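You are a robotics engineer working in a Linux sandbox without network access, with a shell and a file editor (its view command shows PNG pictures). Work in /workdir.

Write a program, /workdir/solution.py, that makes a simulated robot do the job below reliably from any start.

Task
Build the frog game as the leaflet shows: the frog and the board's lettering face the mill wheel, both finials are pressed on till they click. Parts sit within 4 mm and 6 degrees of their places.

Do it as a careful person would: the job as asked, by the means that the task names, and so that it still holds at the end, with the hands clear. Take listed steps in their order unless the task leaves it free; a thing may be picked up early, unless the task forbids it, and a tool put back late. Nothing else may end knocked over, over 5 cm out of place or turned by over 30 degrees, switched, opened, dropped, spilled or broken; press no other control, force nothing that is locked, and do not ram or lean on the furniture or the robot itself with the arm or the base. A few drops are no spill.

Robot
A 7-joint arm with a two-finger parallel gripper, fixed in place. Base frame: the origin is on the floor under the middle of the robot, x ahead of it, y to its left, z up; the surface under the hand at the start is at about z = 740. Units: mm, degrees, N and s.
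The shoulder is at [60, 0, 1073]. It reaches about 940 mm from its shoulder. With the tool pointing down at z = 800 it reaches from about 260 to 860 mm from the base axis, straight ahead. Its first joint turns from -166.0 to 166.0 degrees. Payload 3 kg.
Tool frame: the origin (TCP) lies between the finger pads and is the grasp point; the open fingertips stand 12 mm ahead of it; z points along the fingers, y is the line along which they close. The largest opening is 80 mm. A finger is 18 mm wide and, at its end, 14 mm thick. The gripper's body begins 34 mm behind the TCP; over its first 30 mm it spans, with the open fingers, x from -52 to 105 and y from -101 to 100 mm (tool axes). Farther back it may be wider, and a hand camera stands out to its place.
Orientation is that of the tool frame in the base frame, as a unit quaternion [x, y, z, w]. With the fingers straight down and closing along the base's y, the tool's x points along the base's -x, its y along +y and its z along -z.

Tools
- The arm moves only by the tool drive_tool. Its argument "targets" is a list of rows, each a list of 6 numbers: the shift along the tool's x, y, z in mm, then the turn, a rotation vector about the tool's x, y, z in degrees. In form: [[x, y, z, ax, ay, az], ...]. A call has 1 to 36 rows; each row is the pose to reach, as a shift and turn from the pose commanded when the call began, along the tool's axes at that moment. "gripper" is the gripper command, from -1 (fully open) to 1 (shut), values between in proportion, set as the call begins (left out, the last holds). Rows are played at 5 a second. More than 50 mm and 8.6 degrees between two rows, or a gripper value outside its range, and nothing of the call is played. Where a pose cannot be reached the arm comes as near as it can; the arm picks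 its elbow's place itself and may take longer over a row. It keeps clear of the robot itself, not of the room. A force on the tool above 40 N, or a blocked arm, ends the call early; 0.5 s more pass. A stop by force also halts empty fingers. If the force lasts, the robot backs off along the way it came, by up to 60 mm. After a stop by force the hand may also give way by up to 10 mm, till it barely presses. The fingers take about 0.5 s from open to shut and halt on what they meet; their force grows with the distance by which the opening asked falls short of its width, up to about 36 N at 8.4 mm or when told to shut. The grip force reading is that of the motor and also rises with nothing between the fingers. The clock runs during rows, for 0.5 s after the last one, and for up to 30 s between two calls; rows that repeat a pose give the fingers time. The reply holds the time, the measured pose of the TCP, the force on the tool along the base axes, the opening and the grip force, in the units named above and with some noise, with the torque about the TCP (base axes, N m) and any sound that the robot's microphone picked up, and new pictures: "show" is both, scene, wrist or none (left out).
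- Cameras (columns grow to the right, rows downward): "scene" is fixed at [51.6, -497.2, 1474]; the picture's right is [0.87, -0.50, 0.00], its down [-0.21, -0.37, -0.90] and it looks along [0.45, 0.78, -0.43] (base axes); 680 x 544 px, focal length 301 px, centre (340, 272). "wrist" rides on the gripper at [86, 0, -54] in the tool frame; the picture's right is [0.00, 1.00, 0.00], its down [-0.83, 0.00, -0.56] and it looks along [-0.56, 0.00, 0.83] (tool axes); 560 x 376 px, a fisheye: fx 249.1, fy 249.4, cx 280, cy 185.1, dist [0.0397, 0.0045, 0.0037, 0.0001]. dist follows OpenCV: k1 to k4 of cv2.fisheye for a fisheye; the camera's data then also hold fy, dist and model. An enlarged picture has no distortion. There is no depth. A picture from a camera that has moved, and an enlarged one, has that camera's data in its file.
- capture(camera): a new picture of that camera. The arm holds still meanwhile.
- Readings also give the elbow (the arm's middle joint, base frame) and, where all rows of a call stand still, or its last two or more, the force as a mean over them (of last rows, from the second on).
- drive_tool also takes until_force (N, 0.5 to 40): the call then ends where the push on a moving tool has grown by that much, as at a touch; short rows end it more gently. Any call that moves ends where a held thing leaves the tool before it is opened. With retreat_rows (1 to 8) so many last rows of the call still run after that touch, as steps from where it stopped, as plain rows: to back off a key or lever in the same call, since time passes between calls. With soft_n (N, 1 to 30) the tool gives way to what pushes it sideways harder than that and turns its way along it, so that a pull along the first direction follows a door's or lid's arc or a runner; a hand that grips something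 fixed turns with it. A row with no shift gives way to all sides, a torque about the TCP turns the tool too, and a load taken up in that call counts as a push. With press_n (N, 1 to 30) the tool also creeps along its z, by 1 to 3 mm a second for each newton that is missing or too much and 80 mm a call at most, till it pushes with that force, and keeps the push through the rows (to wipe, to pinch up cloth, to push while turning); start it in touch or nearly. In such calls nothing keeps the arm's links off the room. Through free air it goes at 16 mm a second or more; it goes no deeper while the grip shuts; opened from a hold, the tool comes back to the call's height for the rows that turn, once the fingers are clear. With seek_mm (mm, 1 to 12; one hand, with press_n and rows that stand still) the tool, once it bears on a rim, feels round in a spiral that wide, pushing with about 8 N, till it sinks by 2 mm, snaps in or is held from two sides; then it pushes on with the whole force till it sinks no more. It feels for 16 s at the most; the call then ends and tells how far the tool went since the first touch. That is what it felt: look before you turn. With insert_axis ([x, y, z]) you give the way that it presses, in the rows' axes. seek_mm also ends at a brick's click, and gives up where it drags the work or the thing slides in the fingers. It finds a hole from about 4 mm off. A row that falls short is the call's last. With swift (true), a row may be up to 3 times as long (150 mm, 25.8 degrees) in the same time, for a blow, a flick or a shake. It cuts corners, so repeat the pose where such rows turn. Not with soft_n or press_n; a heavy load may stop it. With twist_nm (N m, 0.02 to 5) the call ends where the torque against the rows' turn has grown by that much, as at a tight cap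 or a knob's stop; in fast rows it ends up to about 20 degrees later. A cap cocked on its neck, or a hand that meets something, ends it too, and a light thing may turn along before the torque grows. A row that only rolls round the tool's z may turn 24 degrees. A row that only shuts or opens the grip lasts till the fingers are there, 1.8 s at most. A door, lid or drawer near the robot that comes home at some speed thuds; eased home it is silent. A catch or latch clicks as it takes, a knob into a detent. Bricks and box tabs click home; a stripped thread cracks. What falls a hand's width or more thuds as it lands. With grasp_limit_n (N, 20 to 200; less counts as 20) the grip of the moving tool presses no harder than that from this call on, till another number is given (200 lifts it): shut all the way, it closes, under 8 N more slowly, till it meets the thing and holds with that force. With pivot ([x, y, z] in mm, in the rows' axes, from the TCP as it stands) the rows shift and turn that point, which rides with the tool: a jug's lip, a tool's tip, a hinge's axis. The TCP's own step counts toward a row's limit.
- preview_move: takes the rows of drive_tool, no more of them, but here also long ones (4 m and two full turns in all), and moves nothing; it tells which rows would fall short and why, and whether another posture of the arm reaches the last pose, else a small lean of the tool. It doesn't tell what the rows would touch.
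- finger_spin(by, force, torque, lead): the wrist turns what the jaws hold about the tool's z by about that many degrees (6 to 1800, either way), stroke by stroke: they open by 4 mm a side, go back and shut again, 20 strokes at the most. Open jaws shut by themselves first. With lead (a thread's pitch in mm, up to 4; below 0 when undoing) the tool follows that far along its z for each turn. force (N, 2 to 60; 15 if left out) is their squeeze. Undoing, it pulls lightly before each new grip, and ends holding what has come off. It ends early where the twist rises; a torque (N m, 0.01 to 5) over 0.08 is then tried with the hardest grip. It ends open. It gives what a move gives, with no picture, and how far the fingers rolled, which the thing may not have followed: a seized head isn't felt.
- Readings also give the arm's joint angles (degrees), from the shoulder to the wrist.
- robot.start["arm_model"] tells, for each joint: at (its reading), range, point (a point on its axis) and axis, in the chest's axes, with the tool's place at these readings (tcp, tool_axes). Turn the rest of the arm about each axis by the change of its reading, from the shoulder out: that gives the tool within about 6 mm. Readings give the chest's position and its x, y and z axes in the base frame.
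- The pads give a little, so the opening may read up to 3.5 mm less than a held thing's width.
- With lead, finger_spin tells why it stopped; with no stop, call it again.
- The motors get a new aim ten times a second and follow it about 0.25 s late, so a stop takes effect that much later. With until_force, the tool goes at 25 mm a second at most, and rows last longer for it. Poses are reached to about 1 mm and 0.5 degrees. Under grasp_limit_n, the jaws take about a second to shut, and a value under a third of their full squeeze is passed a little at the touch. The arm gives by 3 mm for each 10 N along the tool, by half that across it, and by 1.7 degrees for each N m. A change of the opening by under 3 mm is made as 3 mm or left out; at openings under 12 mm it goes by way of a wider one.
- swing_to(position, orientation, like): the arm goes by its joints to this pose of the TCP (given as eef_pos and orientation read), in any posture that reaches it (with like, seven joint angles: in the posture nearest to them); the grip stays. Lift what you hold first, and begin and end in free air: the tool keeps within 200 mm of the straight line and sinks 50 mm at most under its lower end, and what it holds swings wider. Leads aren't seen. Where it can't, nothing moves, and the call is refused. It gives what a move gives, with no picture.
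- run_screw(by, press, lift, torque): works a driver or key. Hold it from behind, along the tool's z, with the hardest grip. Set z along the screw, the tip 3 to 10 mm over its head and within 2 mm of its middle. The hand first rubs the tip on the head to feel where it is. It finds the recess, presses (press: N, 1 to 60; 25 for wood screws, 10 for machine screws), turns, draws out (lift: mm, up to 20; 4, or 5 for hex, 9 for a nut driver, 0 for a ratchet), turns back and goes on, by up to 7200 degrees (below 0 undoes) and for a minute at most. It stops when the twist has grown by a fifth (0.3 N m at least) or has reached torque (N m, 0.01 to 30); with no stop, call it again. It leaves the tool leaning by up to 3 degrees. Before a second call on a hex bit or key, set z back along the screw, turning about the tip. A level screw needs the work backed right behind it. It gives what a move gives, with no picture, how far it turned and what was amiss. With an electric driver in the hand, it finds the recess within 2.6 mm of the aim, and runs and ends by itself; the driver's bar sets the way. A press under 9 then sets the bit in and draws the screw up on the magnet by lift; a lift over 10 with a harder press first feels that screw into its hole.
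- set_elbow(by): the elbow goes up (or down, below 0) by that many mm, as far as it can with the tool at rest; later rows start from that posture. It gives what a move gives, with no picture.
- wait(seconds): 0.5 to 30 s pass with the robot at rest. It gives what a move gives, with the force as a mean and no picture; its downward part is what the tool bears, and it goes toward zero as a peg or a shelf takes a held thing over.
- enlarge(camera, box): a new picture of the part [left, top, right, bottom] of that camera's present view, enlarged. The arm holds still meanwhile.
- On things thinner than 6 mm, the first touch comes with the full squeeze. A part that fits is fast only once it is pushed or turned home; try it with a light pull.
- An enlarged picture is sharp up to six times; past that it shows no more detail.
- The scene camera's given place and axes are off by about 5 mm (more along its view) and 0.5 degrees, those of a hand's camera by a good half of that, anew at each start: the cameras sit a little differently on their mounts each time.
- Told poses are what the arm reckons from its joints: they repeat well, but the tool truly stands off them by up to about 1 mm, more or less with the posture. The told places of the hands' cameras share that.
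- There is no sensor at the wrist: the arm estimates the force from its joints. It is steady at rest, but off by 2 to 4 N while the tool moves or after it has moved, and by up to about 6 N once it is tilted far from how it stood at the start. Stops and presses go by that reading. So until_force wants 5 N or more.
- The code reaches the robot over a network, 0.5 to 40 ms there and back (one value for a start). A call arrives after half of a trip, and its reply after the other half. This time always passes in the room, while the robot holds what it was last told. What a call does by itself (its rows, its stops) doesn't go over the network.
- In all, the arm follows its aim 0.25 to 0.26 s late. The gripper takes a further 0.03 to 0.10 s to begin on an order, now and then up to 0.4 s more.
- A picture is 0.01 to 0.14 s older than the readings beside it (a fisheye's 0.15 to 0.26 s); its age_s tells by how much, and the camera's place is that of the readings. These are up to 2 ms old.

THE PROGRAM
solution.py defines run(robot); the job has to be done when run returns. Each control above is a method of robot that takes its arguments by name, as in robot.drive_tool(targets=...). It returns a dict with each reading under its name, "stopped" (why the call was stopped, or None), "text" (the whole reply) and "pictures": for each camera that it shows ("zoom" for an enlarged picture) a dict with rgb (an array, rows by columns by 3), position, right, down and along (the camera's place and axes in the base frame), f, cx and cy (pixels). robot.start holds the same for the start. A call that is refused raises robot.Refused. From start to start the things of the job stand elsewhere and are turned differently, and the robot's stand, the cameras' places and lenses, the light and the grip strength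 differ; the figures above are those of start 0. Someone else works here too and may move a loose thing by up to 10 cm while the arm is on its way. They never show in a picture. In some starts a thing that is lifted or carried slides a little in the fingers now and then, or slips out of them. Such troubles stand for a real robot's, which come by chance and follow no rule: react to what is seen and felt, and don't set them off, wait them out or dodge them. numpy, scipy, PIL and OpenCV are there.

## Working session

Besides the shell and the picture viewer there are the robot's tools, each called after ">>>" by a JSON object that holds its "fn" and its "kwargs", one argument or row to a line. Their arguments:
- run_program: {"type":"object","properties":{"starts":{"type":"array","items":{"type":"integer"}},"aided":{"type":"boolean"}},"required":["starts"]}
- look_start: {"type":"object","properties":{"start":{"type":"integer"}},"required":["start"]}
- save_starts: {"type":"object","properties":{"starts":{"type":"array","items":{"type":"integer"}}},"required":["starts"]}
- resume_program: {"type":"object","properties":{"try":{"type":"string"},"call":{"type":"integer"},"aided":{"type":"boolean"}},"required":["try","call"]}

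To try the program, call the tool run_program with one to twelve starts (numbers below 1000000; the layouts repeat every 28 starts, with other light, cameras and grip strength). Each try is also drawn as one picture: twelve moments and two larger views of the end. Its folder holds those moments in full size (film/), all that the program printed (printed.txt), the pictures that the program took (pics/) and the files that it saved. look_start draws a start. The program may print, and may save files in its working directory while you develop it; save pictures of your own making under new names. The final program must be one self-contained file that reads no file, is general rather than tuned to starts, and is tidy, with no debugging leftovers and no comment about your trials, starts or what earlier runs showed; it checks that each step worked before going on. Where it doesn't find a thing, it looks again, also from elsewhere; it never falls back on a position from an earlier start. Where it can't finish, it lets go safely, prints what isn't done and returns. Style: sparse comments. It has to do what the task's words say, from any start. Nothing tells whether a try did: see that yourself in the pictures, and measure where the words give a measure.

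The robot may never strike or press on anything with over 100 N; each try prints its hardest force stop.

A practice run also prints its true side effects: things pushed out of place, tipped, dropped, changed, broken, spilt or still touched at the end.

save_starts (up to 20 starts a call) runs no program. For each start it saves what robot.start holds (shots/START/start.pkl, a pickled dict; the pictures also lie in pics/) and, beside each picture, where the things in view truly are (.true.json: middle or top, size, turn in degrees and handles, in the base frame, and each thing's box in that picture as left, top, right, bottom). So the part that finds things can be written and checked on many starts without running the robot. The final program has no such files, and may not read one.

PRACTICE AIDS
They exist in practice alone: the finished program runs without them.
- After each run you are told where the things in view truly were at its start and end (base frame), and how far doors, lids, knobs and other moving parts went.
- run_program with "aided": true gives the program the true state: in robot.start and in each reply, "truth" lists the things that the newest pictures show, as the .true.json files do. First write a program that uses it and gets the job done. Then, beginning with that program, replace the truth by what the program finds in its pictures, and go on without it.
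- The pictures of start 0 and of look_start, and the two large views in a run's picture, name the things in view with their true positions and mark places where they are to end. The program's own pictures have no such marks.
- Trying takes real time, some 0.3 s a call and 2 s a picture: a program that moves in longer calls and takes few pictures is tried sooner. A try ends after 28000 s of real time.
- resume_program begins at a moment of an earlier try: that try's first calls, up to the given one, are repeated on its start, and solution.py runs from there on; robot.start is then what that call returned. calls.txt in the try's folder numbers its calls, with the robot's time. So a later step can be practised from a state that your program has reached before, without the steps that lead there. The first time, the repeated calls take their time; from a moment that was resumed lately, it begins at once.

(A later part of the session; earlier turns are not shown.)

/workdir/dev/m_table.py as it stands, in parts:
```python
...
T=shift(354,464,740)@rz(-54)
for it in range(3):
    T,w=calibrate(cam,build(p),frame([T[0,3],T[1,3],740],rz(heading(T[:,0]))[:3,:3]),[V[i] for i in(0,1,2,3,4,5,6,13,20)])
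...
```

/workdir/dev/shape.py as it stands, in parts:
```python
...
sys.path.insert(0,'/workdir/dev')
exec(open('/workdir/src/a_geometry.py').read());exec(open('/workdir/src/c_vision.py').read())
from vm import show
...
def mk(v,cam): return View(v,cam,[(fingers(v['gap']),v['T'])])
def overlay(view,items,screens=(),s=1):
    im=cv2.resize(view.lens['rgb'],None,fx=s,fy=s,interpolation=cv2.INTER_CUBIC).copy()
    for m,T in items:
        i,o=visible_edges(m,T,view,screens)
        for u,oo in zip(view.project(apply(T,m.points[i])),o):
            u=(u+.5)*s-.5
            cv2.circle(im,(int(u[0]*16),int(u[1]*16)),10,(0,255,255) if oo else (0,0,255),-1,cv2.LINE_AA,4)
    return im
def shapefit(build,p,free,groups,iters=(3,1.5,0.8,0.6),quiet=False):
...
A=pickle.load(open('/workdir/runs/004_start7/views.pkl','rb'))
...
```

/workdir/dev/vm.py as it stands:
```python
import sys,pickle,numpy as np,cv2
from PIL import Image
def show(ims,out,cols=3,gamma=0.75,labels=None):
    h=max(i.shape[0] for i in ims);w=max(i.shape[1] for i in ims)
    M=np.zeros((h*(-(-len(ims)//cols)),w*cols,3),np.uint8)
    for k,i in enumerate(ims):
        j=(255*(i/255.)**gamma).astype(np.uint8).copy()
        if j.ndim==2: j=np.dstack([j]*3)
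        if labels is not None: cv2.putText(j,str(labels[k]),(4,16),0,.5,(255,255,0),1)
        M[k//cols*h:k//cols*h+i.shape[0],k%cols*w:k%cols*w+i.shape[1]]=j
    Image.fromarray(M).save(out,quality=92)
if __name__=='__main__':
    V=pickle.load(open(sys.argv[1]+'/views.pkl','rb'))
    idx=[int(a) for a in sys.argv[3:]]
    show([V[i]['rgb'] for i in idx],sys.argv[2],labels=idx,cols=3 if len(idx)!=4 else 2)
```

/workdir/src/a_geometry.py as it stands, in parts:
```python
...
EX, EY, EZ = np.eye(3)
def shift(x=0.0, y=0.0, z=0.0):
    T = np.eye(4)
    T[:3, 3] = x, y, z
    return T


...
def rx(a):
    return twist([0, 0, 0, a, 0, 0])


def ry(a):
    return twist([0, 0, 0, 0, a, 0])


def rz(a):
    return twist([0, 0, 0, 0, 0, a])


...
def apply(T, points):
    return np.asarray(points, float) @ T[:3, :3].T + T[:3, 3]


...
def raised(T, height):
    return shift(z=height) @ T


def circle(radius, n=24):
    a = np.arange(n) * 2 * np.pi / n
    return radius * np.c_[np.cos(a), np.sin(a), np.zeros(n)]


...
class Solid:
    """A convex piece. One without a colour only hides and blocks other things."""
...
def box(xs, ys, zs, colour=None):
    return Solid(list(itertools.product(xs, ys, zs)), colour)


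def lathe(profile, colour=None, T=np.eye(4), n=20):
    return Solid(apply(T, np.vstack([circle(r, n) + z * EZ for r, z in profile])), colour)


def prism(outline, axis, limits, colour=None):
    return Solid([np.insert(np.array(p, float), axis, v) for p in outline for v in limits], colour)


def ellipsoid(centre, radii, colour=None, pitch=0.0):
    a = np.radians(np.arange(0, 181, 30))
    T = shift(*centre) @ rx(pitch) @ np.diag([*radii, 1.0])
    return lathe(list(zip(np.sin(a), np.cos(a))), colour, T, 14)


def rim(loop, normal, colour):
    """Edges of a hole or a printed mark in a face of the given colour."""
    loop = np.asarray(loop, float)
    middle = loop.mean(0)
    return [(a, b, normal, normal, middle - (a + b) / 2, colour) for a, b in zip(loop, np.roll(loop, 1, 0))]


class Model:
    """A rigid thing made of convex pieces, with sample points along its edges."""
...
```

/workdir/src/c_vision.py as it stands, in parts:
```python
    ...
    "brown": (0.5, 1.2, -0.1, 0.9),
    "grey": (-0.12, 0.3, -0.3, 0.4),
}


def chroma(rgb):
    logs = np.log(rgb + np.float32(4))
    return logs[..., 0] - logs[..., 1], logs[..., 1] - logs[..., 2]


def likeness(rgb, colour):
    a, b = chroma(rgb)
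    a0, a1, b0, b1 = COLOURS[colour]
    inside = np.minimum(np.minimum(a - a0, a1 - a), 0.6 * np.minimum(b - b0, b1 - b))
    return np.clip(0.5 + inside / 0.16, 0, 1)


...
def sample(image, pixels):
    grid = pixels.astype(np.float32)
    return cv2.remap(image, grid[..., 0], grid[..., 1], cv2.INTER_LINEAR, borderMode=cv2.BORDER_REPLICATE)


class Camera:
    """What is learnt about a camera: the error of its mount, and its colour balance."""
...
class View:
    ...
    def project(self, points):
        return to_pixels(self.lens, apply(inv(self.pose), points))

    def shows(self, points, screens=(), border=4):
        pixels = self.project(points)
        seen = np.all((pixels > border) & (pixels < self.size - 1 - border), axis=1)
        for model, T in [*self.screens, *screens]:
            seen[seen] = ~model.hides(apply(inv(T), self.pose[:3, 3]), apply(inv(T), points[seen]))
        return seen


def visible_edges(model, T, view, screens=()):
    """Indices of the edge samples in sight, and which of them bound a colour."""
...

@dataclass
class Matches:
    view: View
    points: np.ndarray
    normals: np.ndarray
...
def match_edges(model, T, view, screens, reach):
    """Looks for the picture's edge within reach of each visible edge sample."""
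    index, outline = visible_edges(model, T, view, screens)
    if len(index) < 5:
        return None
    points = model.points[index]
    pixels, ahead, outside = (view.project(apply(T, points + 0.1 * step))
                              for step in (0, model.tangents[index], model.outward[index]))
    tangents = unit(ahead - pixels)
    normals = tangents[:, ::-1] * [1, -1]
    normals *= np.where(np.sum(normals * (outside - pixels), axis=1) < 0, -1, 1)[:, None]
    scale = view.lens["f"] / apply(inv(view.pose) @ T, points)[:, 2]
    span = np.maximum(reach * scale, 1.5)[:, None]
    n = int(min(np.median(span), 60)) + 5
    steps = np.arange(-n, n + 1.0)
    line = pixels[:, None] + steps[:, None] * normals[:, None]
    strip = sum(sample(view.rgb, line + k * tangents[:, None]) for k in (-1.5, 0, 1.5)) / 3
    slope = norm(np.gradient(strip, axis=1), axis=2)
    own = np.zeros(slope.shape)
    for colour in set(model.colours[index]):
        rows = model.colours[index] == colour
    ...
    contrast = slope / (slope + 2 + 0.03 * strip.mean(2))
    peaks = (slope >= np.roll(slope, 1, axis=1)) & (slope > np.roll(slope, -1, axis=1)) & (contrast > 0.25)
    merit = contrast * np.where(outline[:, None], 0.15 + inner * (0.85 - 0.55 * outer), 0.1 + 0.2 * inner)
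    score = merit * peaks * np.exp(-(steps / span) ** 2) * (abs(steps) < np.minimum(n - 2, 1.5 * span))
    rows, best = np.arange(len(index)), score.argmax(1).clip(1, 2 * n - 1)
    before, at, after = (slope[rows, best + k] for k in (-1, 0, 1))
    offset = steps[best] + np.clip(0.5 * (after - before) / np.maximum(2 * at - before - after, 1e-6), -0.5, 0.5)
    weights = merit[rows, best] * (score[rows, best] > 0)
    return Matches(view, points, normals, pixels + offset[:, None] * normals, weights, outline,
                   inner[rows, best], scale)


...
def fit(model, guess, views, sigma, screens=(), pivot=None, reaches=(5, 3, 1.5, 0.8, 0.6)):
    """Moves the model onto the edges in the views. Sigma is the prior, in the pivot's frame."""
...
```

View /workdir/v/a.jpg

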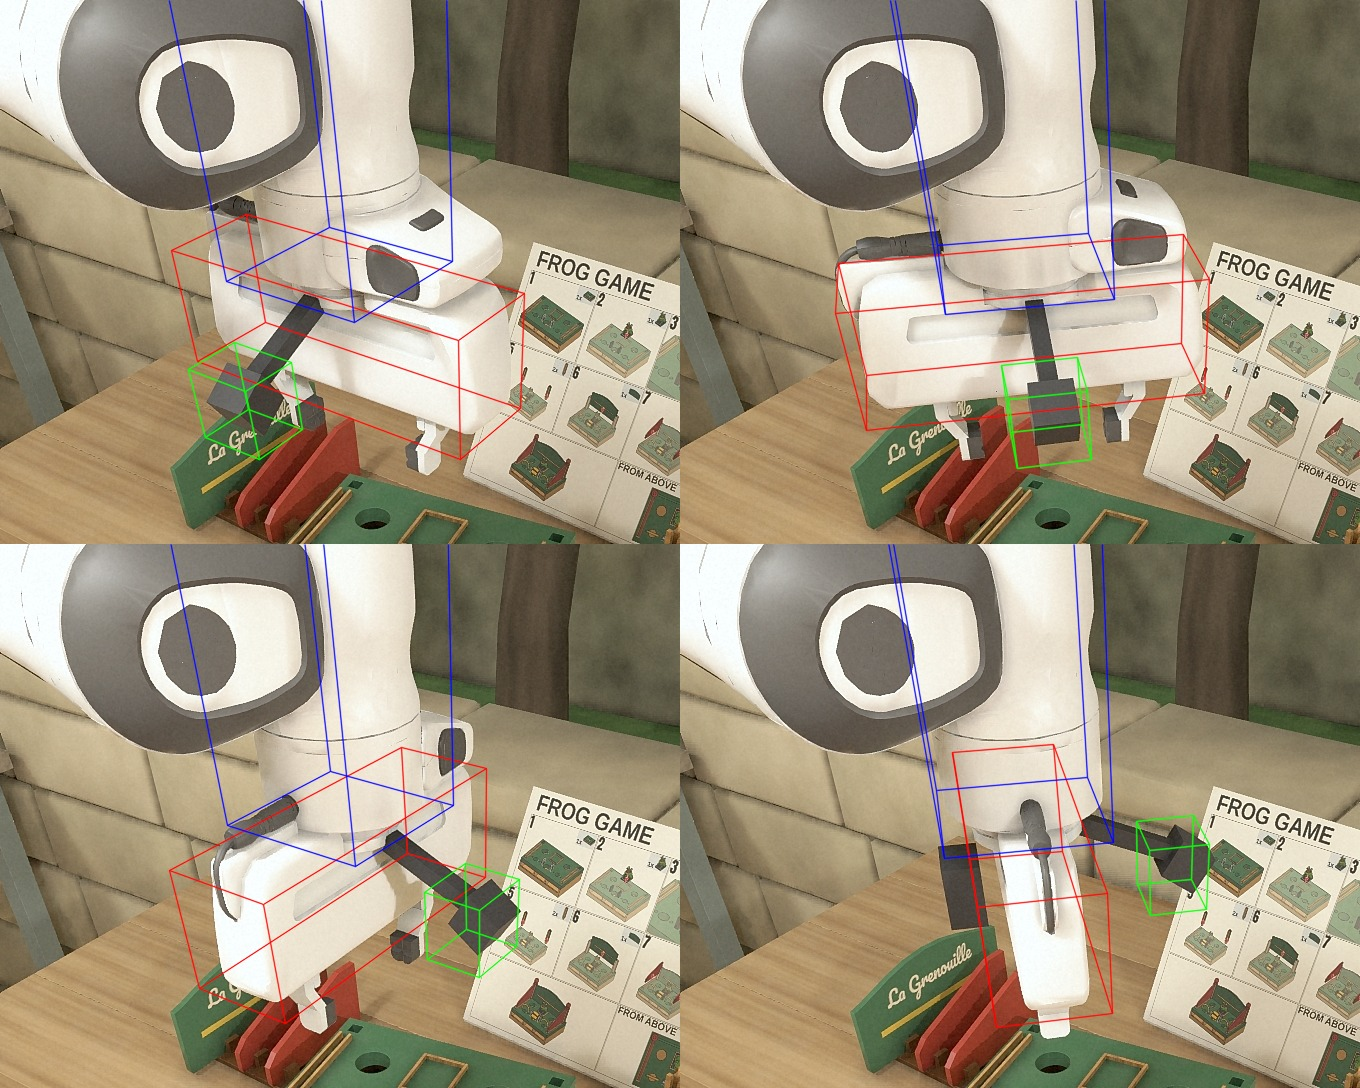

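View /workdir/v/b.jpg

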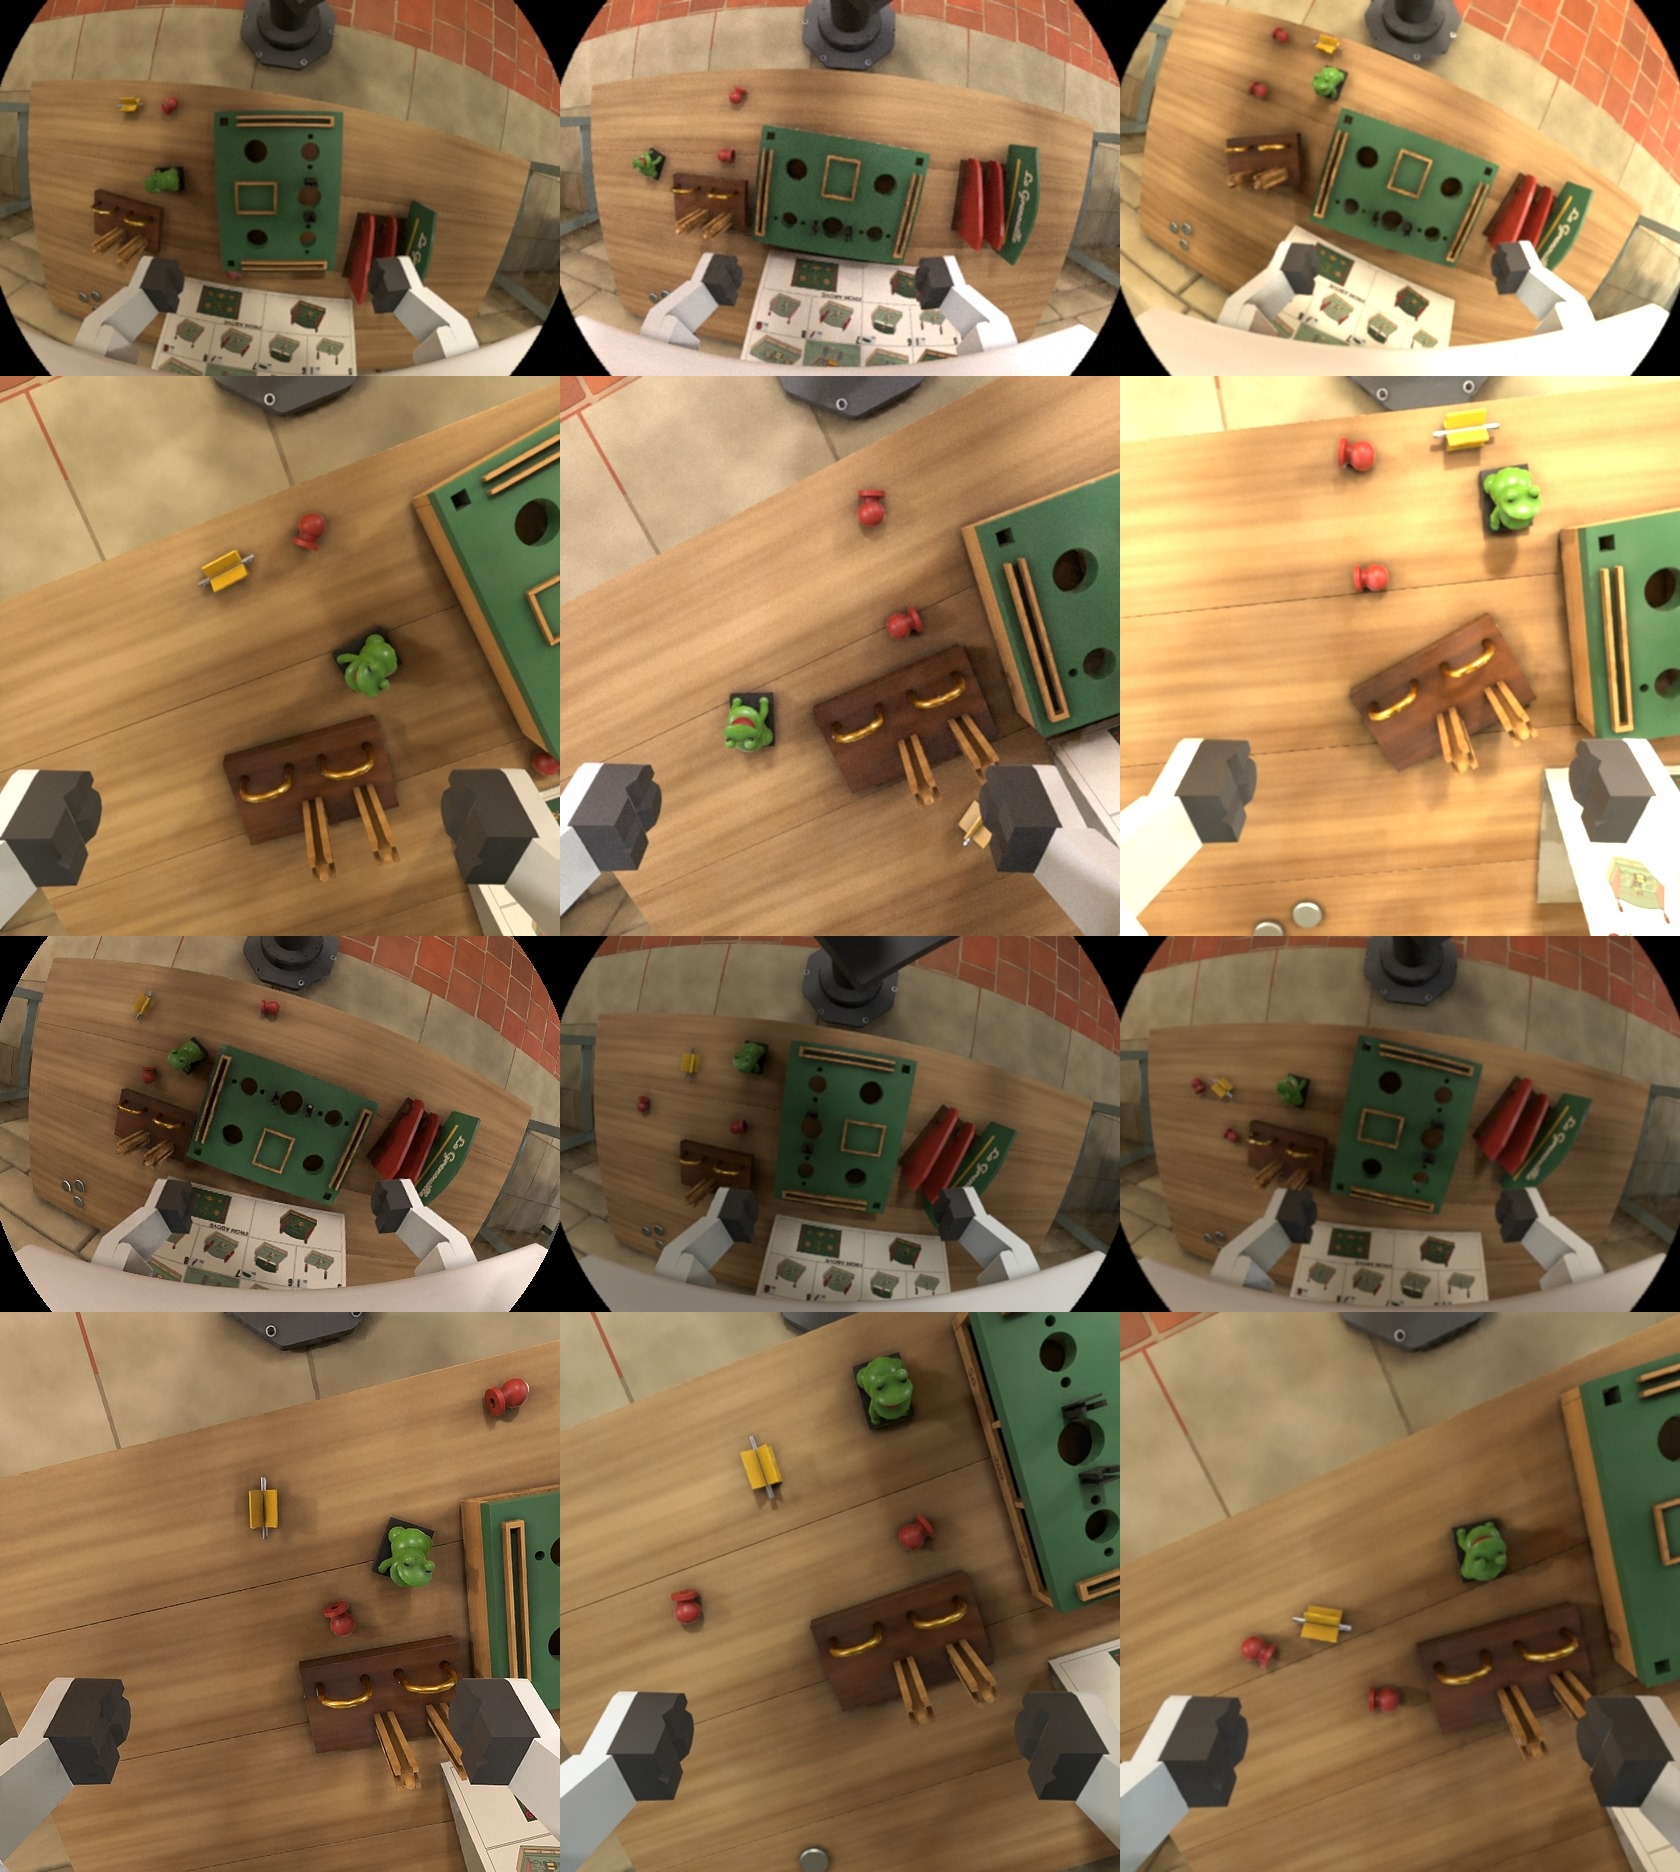

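```bash
cd /workdir/dev; sed -i 's/^p=dict(H=68.*/p=dict(H=70,th=20,r0=21,wy=-54,px=132,ro=8.3,ri=4.5,ry0=-92,ry1=70,ry2=-86,rh=9,fxi=24.6,fxo=28.6,fy=39,fyo=35.8,fyi=31.6,fh=6,ki=3.4,ko=10,kh=32,kc=7,kz=26,kx0=25,kx1=30,ks=19,kx2=33.7,kx3=35.7,kp=30,r1=16,hx=80,hy=-54,r2=21,bx=80,by=40,r3=4.5,hs=26,m=7.3,py=92)/; s/range(3):/range(2):/' m_table.py; python3 m_table.py | tail -2
cat > m_more.py <<'E'
from shape import *
cam=Camera();cam.error=np.load('fix7.npy');V=[mk(v,cam) for v in B]
C=pickle.load(open('/workdir/runs/006_start7/views.pkl','rb'));W=[mk(v,cam) for v in C]
ims=[]
G=lambda p:type('P',(),p)
def frog(p):
    g=G(p)
    S=[box((-g.a,g.a),(-g.b,g.b),(0,g.h),'grey'),ellipsoid((0,g.by,g.bz),(g.b1,g.b2,g.b3),'lime'),ellipsoid((0,g.cy,g.cz),(g.c1,g.c2,g.c3),'lime'),
       ellipsoid((0,g.jy,g.jz),(g.j1,g.j2,g.j3),'lime',g.jp*3),ellipsoid((0,g.hy,g.hz),(g.h1,g.h2,g.h3),'lime',g.hp*3),ellipsoid((0,g.my,g.mz),(g.m1,g.m2,g.m3),'red')]
    for s in(1,-1):
        S+=[ellipsoid((s*g.ex,g.ey,g.ez),[g.e]*3,'lime'),ellipsoid((s*g.tx,g.ty,g.tz),(g.t1,g.t2,g.t3),'lime')]
        S+=[Solid(np.vstack([circle(g.lr,10)+[s*g.lx,g.ly,12],circle(g.lr,10)+[s*g.kx,g.ky,32]]),'lime')]
    return Model(S)
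p=dict(a=24,b=31,h=10,by=8.5,bz=27,b1=20,b2=21,b3=17,cy=-3,cz=39,c1=17,c2=17,c3=15,jy=-14.5,jz=46.5,j1=20,j2=17,j3=6,jp=0,hy=-9.5,hz=63,h1=19,h2=17,h3=6,hp=-7,my=-12,mz=54,m1=14,m2=12,m3=8,ex=10,ey=-1,ez=68,e=6,tx=15.3,ty=15.6,tz=19,t1=10,t2=11,t3=10,lr=4.2,lx=15,ly=-25,kx=17,ky=-13)
p,Ts=shapefit(frog,p,list(p),[[shift(260,290,740)@rz(81)@shift(.7,-.7),V[19:23],[1,1,.2,.1,.1,1],[]],[shift(260,290,800)@rz(81)@shift(.7,-.7),W[10:11],[1,1,1,1,1,1],[]]],(3,2,1.5,1));ims+=[overlay(V[21],[(frog(p),Ts[0])]),overlay(W[10],[(frog(p),Ts[1])])]
def side(p):
    g=G(p);return Model([prism([(g.l-g.c,0),(g.l,g.c),(g.l,g.h),(g.y1,g.h),(g.y2,g.z2),(-g.l,g.z3),(-g.l,g.c),(g.c-g.l,0)],0,(-g.t,g.t),'red')])
def back(p):
    g=G(p);x=np.linspace(-g.l,g.l,13)
    return Model([prism([(s*a,z) for s in(1,-1) for a,z in((g.l-g.c,0),(g.l,g.d))]+list(zip(x,g.h-(g.h-g.e)*(x/g.l)**2+g.q*((x/g.l)**4-(x/g.l)**2))),1,(-g.t,g.t),'green')],rim([(-g.sx,-g.t,g.s0),(g.sx,-g.t,g.s0),(g.sx,-g.t,g.s1),(-g.sx,-g.t,g.s1)],-EY,'green'))
ps=dict(l=85.5,c=3,h=92,y1=55,y2=-71,z2=43,z3=29,t=4);pb=dict(l=125.5,c=4,d=6,h=118,e=92,q=0,t=4,sx=95,s0=40,s1=48)
TR=shift(136,655,740)@rz(-12)
rack=Model([box((-70,70),(-80,80),(0,8))]+[box((x+s*5,x+s*13),(y-10,y+10),(8,26)) for x in(-52,0,52) for s in(1,-1) for y in(-55,55)])
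sc=[(back(pb),TR@shift(-52,0,8)@rz(90)),(side(ps),TR@shift(0,0,8)),(side(ps),TR@shift(52,0,8)),(rack,TR)]
p,Ts=shapefit(side,ps,list(ps),[[sc[k][1],V[23:31],[1,1,.2,.1,1,1],sc[:k]+sc[k+1:]] for k in(1,2)]+[[raised(sc[2][1],60),W[12:13],[1,1,.3,.3,1,1],[]]]);S=[(side(p),T) for T in Ts[:2]]
p,Ts=shapefit(back,pb,list(pb),[[sc[0][1],V[23:31],[1,1,.2,1,.1,1],sc[1:]],[raised(sc[0][1],60),W[11:12],[1,1,.3,1,.3,1],[]]]);ims+=[overlay(V[26],S+[(back(p),Ts[0])],[(rack,TR)])]
def post(p):
    g=G(p);S=[box((-g.t,g.t),(-g.t,g.t),(g.z0,16),'wood'),box((-g.c,g.c),(-g.c,g.c),(16,g.h),'wood'),lathe([(4,g.h),(4,123),(3,125)],'wood',n=16)]
    for a in(1,-1):
        for b in(1,-1):
            S.append(Solid([(a*x,b*y,z) for i,z in((g.i,16),(g.i,g.h-g.f),(g.j,g.h)) for x in(i,g.o) for y in(i,g.o)],'wood'))
    return Model(S)
p=dict(t=6.8,z0=0,c=6,h=113,i=4.4,j=5.8,o=11,f=4)
p,Ts=shapefit(post,p,list(p),[[shift(561.3,255.9,806)@rz(-38),W[1:3],[1,1,.3,.5,.5,.5],[]]],(2,1,.6,.6));ims+=[overlay(W[1],[(post(p),Ts[0])])]
def fing(p):
    g=G(p);return Model([Solid([(x,s*(11+y),z) for x in(-9,9) for y,z in pts],'grey') for s in(1,-1) for pts in(((0,12),(14,12),(14,-10),(0,-10)),((9,-10),(15,-10),(29,-26),(29,-36),(15,-36),(15,-26)))])
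v=View(C[1],cam);ims+=[overlay(v,[(fing({}),C[1]['T']),(Model([box((-22,22),(-100,100),(-36,-100),'grey')]),C[1]['T'])])]
def leaf(p):
    g=G(p);return Model([prism([(g.y0,g.z0),(g.y1,g.z1),(g.y1+1,g.z1-1),(g.y0+1,g.z0-1)],0,(-g.w,g.w),'grey')],spacing=8)
p=dict(y0=-96,z0=2,y1=96,z1=266,w=213)
S=pickle.load(open('/workdir/shots/7/start.pkl','rb'))['pictures']['scene'];sv=View(S,Camera())
VA=[mk(A[i],cam) for i in(0,1,2,4,5,6,13,20,23)]
ims+=[overlay(sv,[(leaf(p),shift(562,663,740)@rz(-56))])[:,60:620]]
p,Ts=shapefit(leaf,p,['y0','y1','w','z0'],[[shift(562,663,740)@rz(-56),VA,[.3,.3,.1,.1,.1,.5],[]]],(20,10,5,3,2))
show(ims,'../v/a.jpg')
E
python3 m_more.py
```

```text
[ 2.25 -0.42 -3.05  0.06 -0.06 -0.1 ] [354.65 464.23 739.73   0.     0.07 -53.8 ] 3.137856410408615
med res 0.129 th=20.06(0.14) r0=21.11(0.06) wy=-54.10(0.05) px=132.33(0.03) ro=8.20(0.02) ri=4.59(0.02) ry0=-92.09(0.07) ry1=69.81(0.10) ry2=-86.30(0.15) rh=8.62(0.07) fxi=24.72(0.05) fxo=28.66(0.04) fy=39.09(0.05) fyo=35.92(0.05) fyi=31.77(0.07) fh=5.62(0.08) ki=3.43(0.20) ko=9.90(0.05) kh=32.22(0.17) kc=6.96(0.15) kz=25.75(0.79) kx0=25.10(0.05) kx1=30.06(0.07) ks=19.23(0.39) kx2=33.74(0.09) kx3=35.72(0.07) kp=29.54(0.18) r1=16.04(0.05) hx=80.08(0.05) hy=-54.20(0.05) r2=20.94(0.04) bx=80.11(0.06) by=39.88(0.06) r3=4.49(0.04) hs=25.97(0.06) m=7.24(0.06) py=92.03(0.09)
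med res 0.167 a=24.07(0.07) b=31.07(0.07) h=11.54(0.24) by=8.03(0.21) bz=27.20(0.30) b1=19.94(0.17) b2=20.01(0.25) b3=17.74(0.44) cy=-4.01(0.54) cz=37.85(0.53) c1=16.85(0.24) c2=15.91(0.84) c3=17.66(1.07) jy=-14.47(0.37) jz=47.31(0.29) j1=18.05(0.15) j2=17.51(0.45) j3=5.11(1.20) jp=2.40(0.46) hy=-9.12(0.18) hz=63.19(0.21) h1=18.08(0.14) h2=17.74(0.19) h3=5.36(0.35) hp=-12.30(0.31) my=-8.83(0.35) mz=52.66(0.44) m1=13.21(0.26) m2=14.75(0.38) m3=4.99(1.90) ex=10.13(0.12) ey=-0.78(0.20) ez=67.44(0.20) e=5.28(0.09) tx=14.00(0.30) ty=15.04(0.19) tz=19.52(0.31) t1=10.00(0.36) t2=10.28(0.25) t3=10.41(0.54) lr=4.50(0.11) lx=15.14(0.16) ly=-24.65(0.26) kx=17.12(0.25) ky=-12.00(0.42)
  dpose [ 0.08 -0.09  0.18 -0.01  0.    0.19]
  dpose [ 0.43  0.44  0.66  0.24 -0.06  0.01]
med res 0.071 l=85.36(0.08) c=3.08(0.38) h=91.71(0.21) y1=54.81(0.53) y2=-70.04(0.61) z2=43.96(0.33) z3=30.02(0.35) t=4.07(0.03)
  dpose [ 0.65  0.14  0.04 -0.02  0.12 -0.13]
  dpose [ 1.43 -0.08 -0.02 -0.01 -0.5  -0.38]
  dpose [ 0.09 -0.82  0.03  0.01  0.15 -0.11]
med res 0.154 l=125.03(0.09) c=3.48(0.90) d=5.26(1.16) h=117.44(0.20) e=90.50(0.29) q=12.32(0.93) t=3.85(0.04) sx=95.28(0.44) s0=39.44(0.23) s1=47.69(0.21)
  dpose [ 0.28 -0.75 -0.02  0.04  0.04 -0.2 ]
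  dpose [-0.13 -0.01  0.03  0.01  0.03  0.19]
med res 0.031 t=7.12(0.17) z0=0.78(1.04) c=6.09(0.43) h=112.48(0.70) i=4.58(0.42) j=6.01(0.84) o=11.14(0.11) f=3.34(2.99)
  dpose [-0.51  0.42  0.02 -0.03  0.16 -0.02]
med res 0.234 y0=-95.49(0.34) y1=54.97(2.05) w=210.47(0.22) z0=4.91(0.37)
  dpose [-0.25 -0.01  0.    0.01  0.03  0.4 ]
```

View /workdir/v/a.jpg

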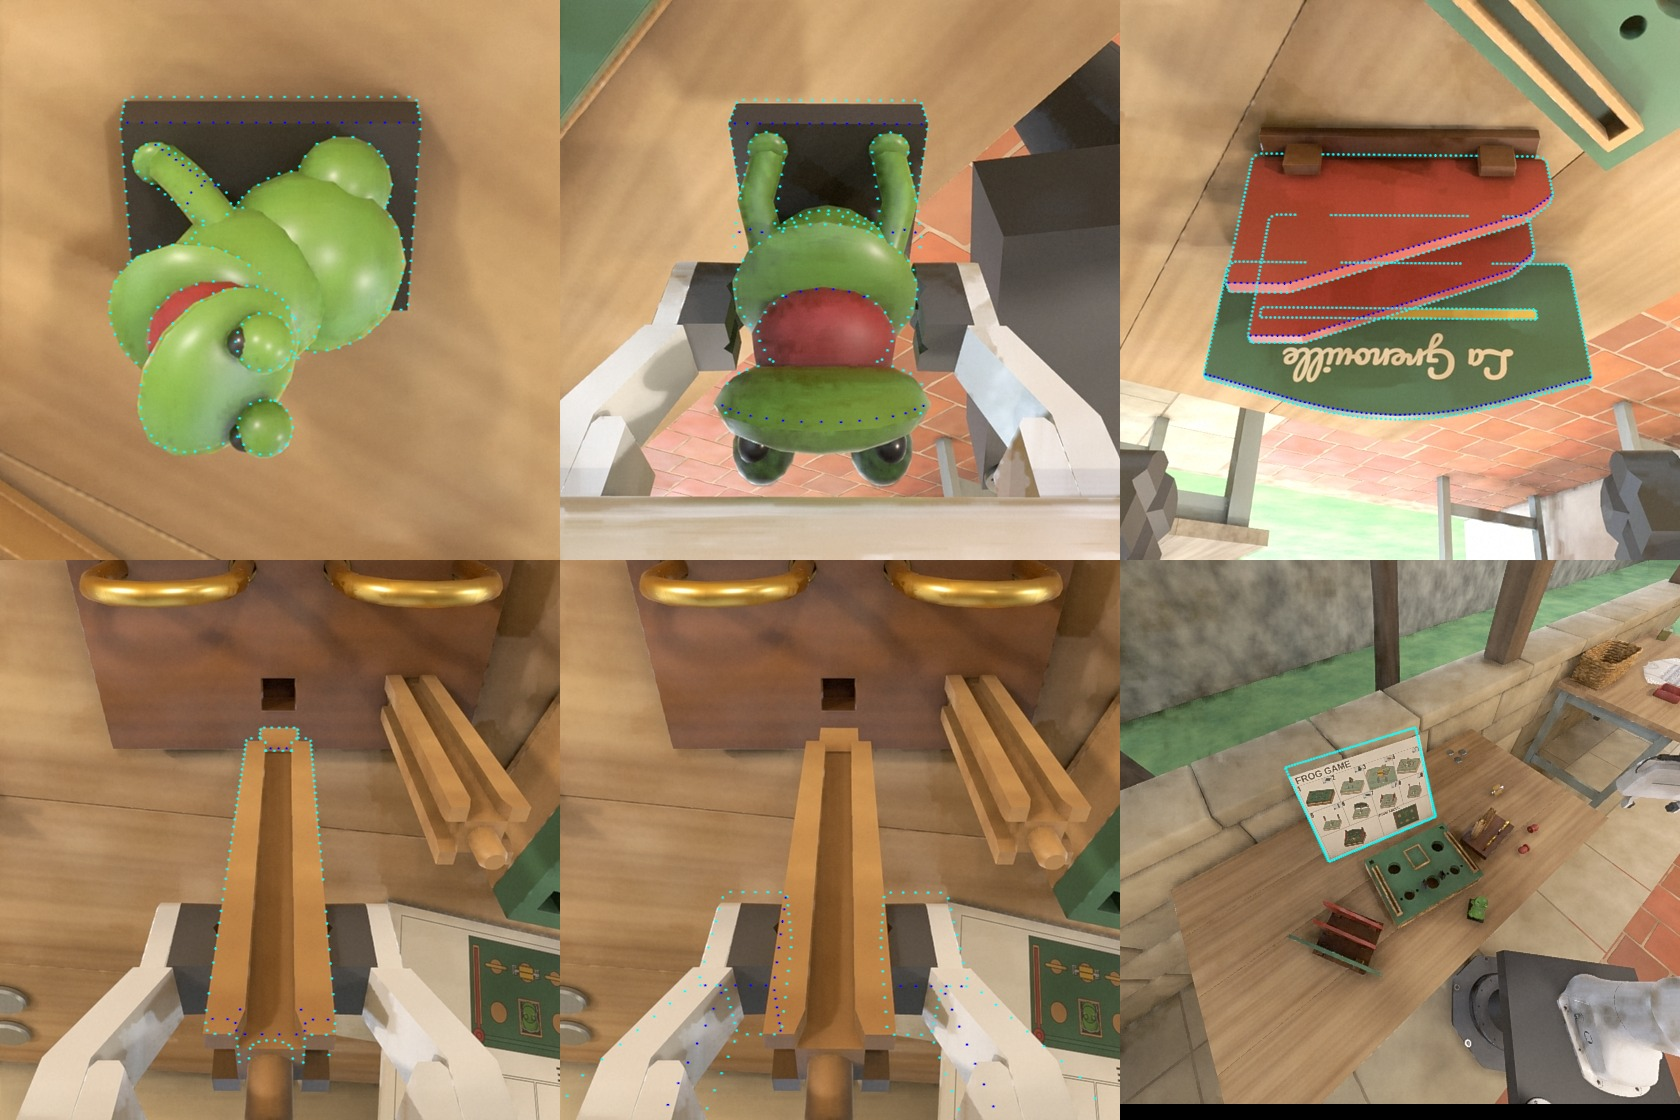

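```bash
cd /workdir; grep -E '^(frog|wheel|back|finial)' runs/006_start7/printed.txt; cat > src/b_parts.py <<'E'
# ---------------------------------------------------------------- the things

BENCH_Z = 740.0
DECK = 70.0
SIDES = (-1, 1)
BALL_HEIGHT = 21.5


def table_model():
    solids = [box((-150, 150), (-110, 110), (50, DECK), "green"), box((-149, 149), (-109, 109), (0, 50))]
    rims = rim(circle(21) + [0, -54, DECK], EZ, "green")
    for s in SIDES:
        solids += [
            box((s * 124, s * 127.7), (-92, 70), (DECK, DECK + 8.7), "wood"),
            box((s * 136.8, s * 140.5), (-92, 70), (DECK, DECK + 8.7), "wood"),
            box((s * 124, s * 140.5), (-92, -86.2), (DECK, DECK + 8.7), "wood"),
            box((s * 24.7, s * 28.65), (3.3, 75.1), (DECK, DECK + 5.7), "wood"),
            box((-28.65, 28.65), (39.2 + s * 31.75, 39.2 + s * 35.9), (DECK, DECK + 5.7), "wood"),
            box((s * 25, s * 30), (-64, -44), (DECK, DECK + 19), "grey"),
            box((s * 33.7, s * 35.7), (-64, -44), (DECK, DECK + 29.7), "grey"),
        ]
        rims += rim(circle(16) + [s * 80, -54, DECK], EZ, "green") + rim(circle(21) + [s * 80, 40, DECK], EZ, "green")
        rims += rim(apply(shift(s * 132.1, 92.1, DECK) @ rz(45), circle(10.25, 4)), EZ, "green")
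        for t in SIDES:
            prong = [(-54 + t * y, DECK + z) for y, z in ((3.4, 0), (10, 0), (10, 32), (7, 32), (3.4, 26))]
            solids.append(prism(prong, 0, (s * 25, s * 30), "grey"))
            rims += rim(circle(4.5, 16) + [s * 80 + t * 26, -54, DECK], EZ, "green")
    return Model(solids, rims, 4)


def frog_model():
    plate = [(s * (24 - inset), t * (31 - inset), z) for s in SIDES for t in SIDES
             for inset, z in ((2, 0), (0, 2), (0, 12))]
    solids = [
        Solid(plate, "grey"),
        ellipsoid((0, 8, 27.4), (20, 20, 17.7), "lime"),
        ellipsoid((0, -4, 38), (17, 16, 17), "lime"),
        ellipsoid((0, -14.5, 47.5), (18, 17.5, 5.1), "lime", 7),
        ellipsoid((0, -9.1, 63.4), (18, 17.7, 5.4), "lime", -37),
        ellipsoid((0, -8.8, 53), (13.2, 14.7, 5), "red"),
    ]
    for s in SIDES:
        leg = np.vstack([circle(4.5, 10) + [s * 15.1, -24.6, 12], circle(4.5, 10) + [s * 17.1, -12, 32]])
        solids += [ellipsoid((s * 10.1, -0.8, 67.8), (5.6, 5.6, 5.6), "lime"),
                   ellipsoid((s * 14, 15, 19.7), (10, 10.3, 10.4), "lime"), Solid(leg, "lime")]
    return Model(solids, spacing=2.5)


def wheel_model():
    return Model([box((-19, 19), (-18.9, 18.9), (-1.4, 1.4), "yellow"), box((-19, 19), (-1.4, 1.4), (-18.9, 18.9), "yellow"),
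                  lathe([(2.9, -32.3), (2.9, 32.3)], "steel", ry(90))], spacing=2)


def hoop_model():
    rings = [apply(shift(z=36) @ ry(-a) @ shift(26.7), circle(3.9, 14)) for a in range(0, 181, 30)]
    legs = [lathe([(2.5, 0), (3.9, 1.5), (3.9, 36)], "brass", shift(s * 26), 14) for s in SIDES]
    return Model(legs + [Solid(np.vstack(pair), "brass") for pair in zip(rings, rings[1:])], spacing=2)


def post_model():
    solids = [box((-6.9, 6.9), (-6.9, 6.9), (0, 16), "wood"), box((-6, 6), (-6, 6), (16, 113), "wood"),
              lathe([(4, 113), (4, 123), (3, 125)], "wood", n=16)]
    for s, t in itertools.product(SIDES, SIDES):
        solids.append(Solid([(s * x, t * y, z) for inner, z in ((4.4, 16), (4.4, 109), (5.8, 113))
                             for x in (inner, 11) for y in (inner, 11)], "wood"))
    return Model(solids, spacing=2)


def back_board_model():
    half = [(122, 0), (125.4, 5), (125.4, 91), (84, 103), (42, 113), (0, 118)]
    stripe = [(-95, -4, 40), (95, -4, 40), (95, -4, 48), (-95, -4, 48)]
    return Model([prism([(s * x, z) for s in SIDES for x, z in half], 1, (-4, 4), "green")], rim(stripe, -EY, "green"), 2)


def side_board_model():
    outline = [(82.5, 0), (85.5, 3), (85.5, 92), (55, 92), (-70, 44), (-85.5, 30), (-85.5, 3), (-82.5, 0)]
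    return Model([prism(outline, 0, (-4, 4), "red")], spacing=2)


def finial_model():
    a = np.radians(np.arange(15, 180, 15))
    ball = list(zip(13.4 * np.sin(a), BALL_HEIGHT + 13.2 * np.cos(a)))
    return Model([lathe([(13.9, 0), (13.9, 5.6)], "red", n=32), lathe([(9, 5.6), (9, 14)], "red"), lathe(ball, "red")],
                 rim(circle(4.9, 12), -EZ, "red"), 1.5)


def holder_model():
    return Model([box((-90, 90), (-55, 55), (0, 21.6), "brown")], spacing=4)


def rack_model():
    blocks = [box((x + s * 5, x + s * 13), (y - 10, y + 10), (8, 26)) for x in (-52, 0, 52) for s in SIDES for y in (-55, 55)]
    return Model([box((-70, 70), (-80, 80), (0, 8), "brown"), *blocks], spacing=4)


def leaflet_model():
    sheet = prism([(-95.5, 4), (48, 264), (49, 263), (-94.5, 3)], 0, (-210.5, 210.5), "paper")
    return Model([sheet, box((-210, 210), (-93, 96), (0, 3))], spacing=8)


def hand_model(gap):
    solids = [box((-24, 24), (-101, 101), (-36, -100))]
    for s in SIDES:
        for outline in (((0, 12), (14, 12), (14, -10), (0, -10)), ((8, -10), (15, -10), (28, -26), (28, -36), (12, -36))):
            solids.append(prism([(s * (gap / 2 + y), z) for y, z in outline], 0, (-9.5, 9.5)))
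    return Model(solids)


E
cat >> src/c_vision.py <<'E'
def grid(radius, step):
    ticks = np.arange(-(radius // step), radius // step + 1) * step
    return np.array([(x, y, 0.0) for x in ticks for y in ticks if np.hypot(x, y) <= radius])


def rank(model, poses, offsets, views, screens, step):
    """Slides each pose over the offsets to where its outline best bounds its colours; best first."""
    ranked = []
    for T in poses:
        total, count = np.zeros(len(offsets)), 12
        for view in views:
            index, outline = visible_edges(model, T, view, screens)
            index = index[outline][::1 + outline.sum() // 130]
            if len(index) < 5:
                continue
            _, _, normals, scale = edge_frames(model, T, view, index)
            pixels = view.project(apply(T, model.points[index]) + offsets[:, None])
            across = normals * np.maximum(1.5, 0.6 * step * scale)[:, None]
            inner, outer = sample(view.rgb, pixels - across), sample(view.rgb, pixels + across)
            change = norm(inner - outer, axis=2)
            merit = change / (change + 8 + 0.15 * inner.mean(2))
            for colour in set(model.colours[index]):
                k = model.colours[index] == colour
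                merit[:, k] *= (0.1 + likeness(inner[:, k], colour)) * (1 - 0.6 * likeness(outer[:, k], colour))
            total, count = total + merit.sum(1), count + len(index)
        ranked.append((total.max() / count, shift(*offsets[total.argmax()]) @ T))
    return sorted(ranked, key=lambda item: -item[0])


def blobs(view, colour, height, size, centre, radius, count, screens=()):
    """Places on a level plane where the view shows a patch of the colour about that wide."""
    step = max(3.0, size / 16)
    ticks = np.arange(-radius, radius, step)
    points = np.dstack([*np.meshgrid(centre[0] + ticks, centre[1] + ticks), np.full((len(ticks),) * 2, height)])
    pixels = view.project(points)
    own = likeness(sample(view.rgb, pixels), colour) * np.all((pixels > 0) & (pixels < view.size), axis=2)
    own[own > 0] *= view.shows(points[own > 0], screens)
    n = int(size / step)
    response = cv2.blur(own, (n, n)) - cv2.blur(own, (3 * n, 3 * n))
    places = []
    while len(places) < count and response.max() > 0.06:
        places.append(points.reshape(-1, 3)[response.argmax()])
        response[norm(points - places[-1], axis=2) < size] = 0
    return places


E
python3 - <<'E'
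s=open('/workdir/src/c_vision.py').read()
old=s[s.index("    points = model.points[index]\n    pixels, ahead"):s.index("    span = np.maximum")]
s=s.replace(old,"    pixels, tangents, normals, scale = edge_frames(model, T, view, index)\n")
s=s.replace("return Matches(view, points, normals, pixels + offset[:, None] * normals, weights, outline,\n                   inner[rows, best], scale)","return Matches(view, model.points[index], normals, pixels + offset[:, None] * normals, weights, outline,\n                   inner[rows, best], scale)")
s=s.replace("@dataclass\nclass Matches",'def edge_frames(model, T, view, index):\n    """Pixels, tangents, outward normals and pixels per mm of edge samples."""\n'+old.replace("    scale = view","    return pixels, tangents, normals, view")+"\n\n@dataclass\nclass Matches")
s=s.replace('''    "grey": (-0.12, 0.3, -0.3, 0.4),\n''','''    "grey": (-0.12, 0.3, -0.3, 0.4),\n    "steel": (-0.12, 0.3, -0.3, 0.5),\n    "paper": (-0.05, 0.17, -0.05, 0.28),\n''')
open('/workdir/src/c_vision.py','w').write(s)
E
cat > dev/colours.py <<'E'
from shape import *
exec(open('/workdir/src/b_parts.py').read())
import glob
M={'game table':table_model(),'frog':frog_model(),'mill wheel':wheel_model(),'hoop':hoop_model(),'corner post':post_model(),'back board':back_board_model(),'side board':side_board_model(),'finial':finial_model(),'post holder':holder_model(),'board rack':rack_model()}
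def tpose(t):
    T=shift(*t['centre'])@rz(t['yaw'])
    if t['name']=='mill wheel': return T@rx(45)
    if t['name']=='finial': T=T@ry(90)
    return T@shift(z=-t['size'][2]/2)
if __name__=='__main__':
  for f in sorted(glob.glob('/workdir/runs/008_*/views.pkl')):
    L=pickle.load(open(f,'rb'));tr={(t['name'],tuple(t['centre'])):t for v in L for t in v.get('truth',[])}
    W=[(t['name'],M[t['name']],tpose(t)) for t in tr.values() if t['name'] in M and t['name']!='post holder']
    hs=[T for n,m,T in W if n=='hoop'];H=hs[0].copy();H[:3,3]=(hs[0][:3,3]+hs[1][:3,3])/2;W.append(('holder',M['post holder'],H@shift(0,30,-6)))
    out={}
    for v in L[:7]:
        if v.get('model'): continue
        V=mk(v,Camera())
        for n,m,T in W:
            sc=[(a,b) for _,a,b in W if b is not T]
            ft=fit(m,T,[V],(4,4,1,.3,.3,1),sc)
            i,o=visible_edges(m,ft.pose,V,sc);i=i[o]
            if len(i)<20: continue
            px,_,nr,s=edge_frames(m,ft.pose,V,i);c=sample(V.rgb,(px-3*nr)[None])[0]
            for col in set(m.colours[i]): out.setdefault(n[:4]+col[:3],[]).append(c[m.colours[i]==col])
            if n=='holder': out.setdefault('bench',[]).append(sample(V.rgb,(px+12*nr)[None])[0])
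    s=f[23:25]
    for k in ['bench','gamegre','froglim','froggre','millyel','hoopbra','cornwoo','sidered','finired','holdbro']:
        if k in out:
            a,b=chroma(np.vstack(out[k]));s+=' %s %d:%d,%d:%d'%(k[:1]+k[4:],*(100*np.r_[np.percentile(a,[15,85]),np.percentile(b,[15,85])]))
    print(s)
E
cd dev; time python3 colours.py
```

```text
finial 26.1 29.1 [-2.4, 0.6, 1.1]
finial 25.5 29.0 [0.4, -1.5, -0.7]
wheel 27.5 29.2 [0.8, -1.5, -2.0]
frog 39.4 29.5 [1.0, 0.1, 0.2]
back 8.1 29.1 [1.6, -0.5, 1.7]
0/ bh 31:35,48:55 ggre -33:3,34:51 flim -29:-16,84:111 fgre -17:35,31:86 myel 29:33,123:155 hbra 38:71,97:153 cwoo 35:52,54:73 sred 81:103,24:58 fred 33:100,29:49 hbro 45:53,47:73
1/ bh 27:35,42:58 ggre -35:0,24:42 flim -35:-24,65:108 fgre -22:21,32:80 myel 24:29,104:140 hbra 21:64,70:140 cwoo 36:41,60:72 sred 70:100,20:52 fred 50:95,7:42 hbro 33:52,23:73
13 bh 32:37,42:53 ggre -33:-15,33:43 flim -30:-17,79:108 fgre 7:21,16:47 myel 31:36,102:143 hbra 29:73,82:158 cwoo 32:48,40:69 sred 77:107,18:44 fred 80:104,21:46 hbro 40:51,34:63
14 bh 16:32,42:54 ggre -33:-3,35:50 flim -30:0,66:100 fgre -15:18,21:78 myel 27:33,78:129 hbra 27:60,50:143 cwoo 34:42,54:70 sred 77:95,19:43 fred 59:98,17:39 hbro 38:53,32:70
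19 bh 24:28,40:48 ggre -37:-22,31:40 flim -36:-28,62:95 fgre -22:18,22:65 myel 22:26,104:142 hbra 10:53,69:124 cwoo 29:37,50:64 sred 75:111,14:51 fred 64:90,9:29 hbro 29:43,24:59
2/ bh 27:31,40:47 ggre -37:6,32:45 flim -35:-15,62:101 fgre -24:21,17:84 myel 21:27,50:149 hbra 35:57,49:121 cwoo 30:48,43:75 sred 31:107,32:55 fred 32:100,22:39 hbro 29:47,39:60
21 bh 27:32,41:52 ggre -37:-1,25:43 flim -33:-24,72:103 fgre -19:20,21:74 myel 24:27,108:138 hbra 33:64,82:133 cwoo 35:41,59:68 sred 58:106,14:40 fred 76:99,23:44 hbro 40:48,37:63
25 bh 32:36,46:55 ggre -34:1,29:45 flim -33:-23,71:102 fgre -13:31,31:76 myel 27:30,106:126 hbra 25:75,80:152 cwoo 38:44,57:71 sred 82:110,20:53 fred 75:98,14:40 hbro 38:53,29:77
26 bh 30:35,48:55 ggre -31:-14,44:52 flim -27:-15,88:115 fgre -15:26,26:83 myel 24:35,107:156 hbra 38:68,90:169 cwoo 38:44,64:75 sred 75:107,26:55 fred 62:108,35:52 hbro 44:55,55:75
3/ bh 27:36,37:49 ggre -32:-15,28:37 flim -30:-20,56:91 fgre -12:16,15:59 myel 17:26,12:53 hbra 30:68,71:137 cwoo 33:53,36:72 sred 68:96,11:36 fred 31:97,17:40 hbro 31:49,32:56
4/ bh 30:39,48:71 ggre -30:-3,37:48 flim -28:-17,74:104 fgre -16:18,23:72 myel 6:30,72:137 hbra 8:55,65:119 cwoo 30:45,45:73 sred 49:94,24:54 fred 65:94,25:41 hbro 33:52,42:64
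5/ bh 26:29,43:48 ggre -38:-7,27:44 flim -34:-21,76:112 fgre -8:21,24:65 myel 5:26,78:115 hbra 16:59,66:133 cwoo 33:38,60:68 sred 73:104,18:53 fred 62:96,22:40 hbro 35:45,34:54
real	0m7.964s
user	0m7.934s
sys	0m0.154s
```

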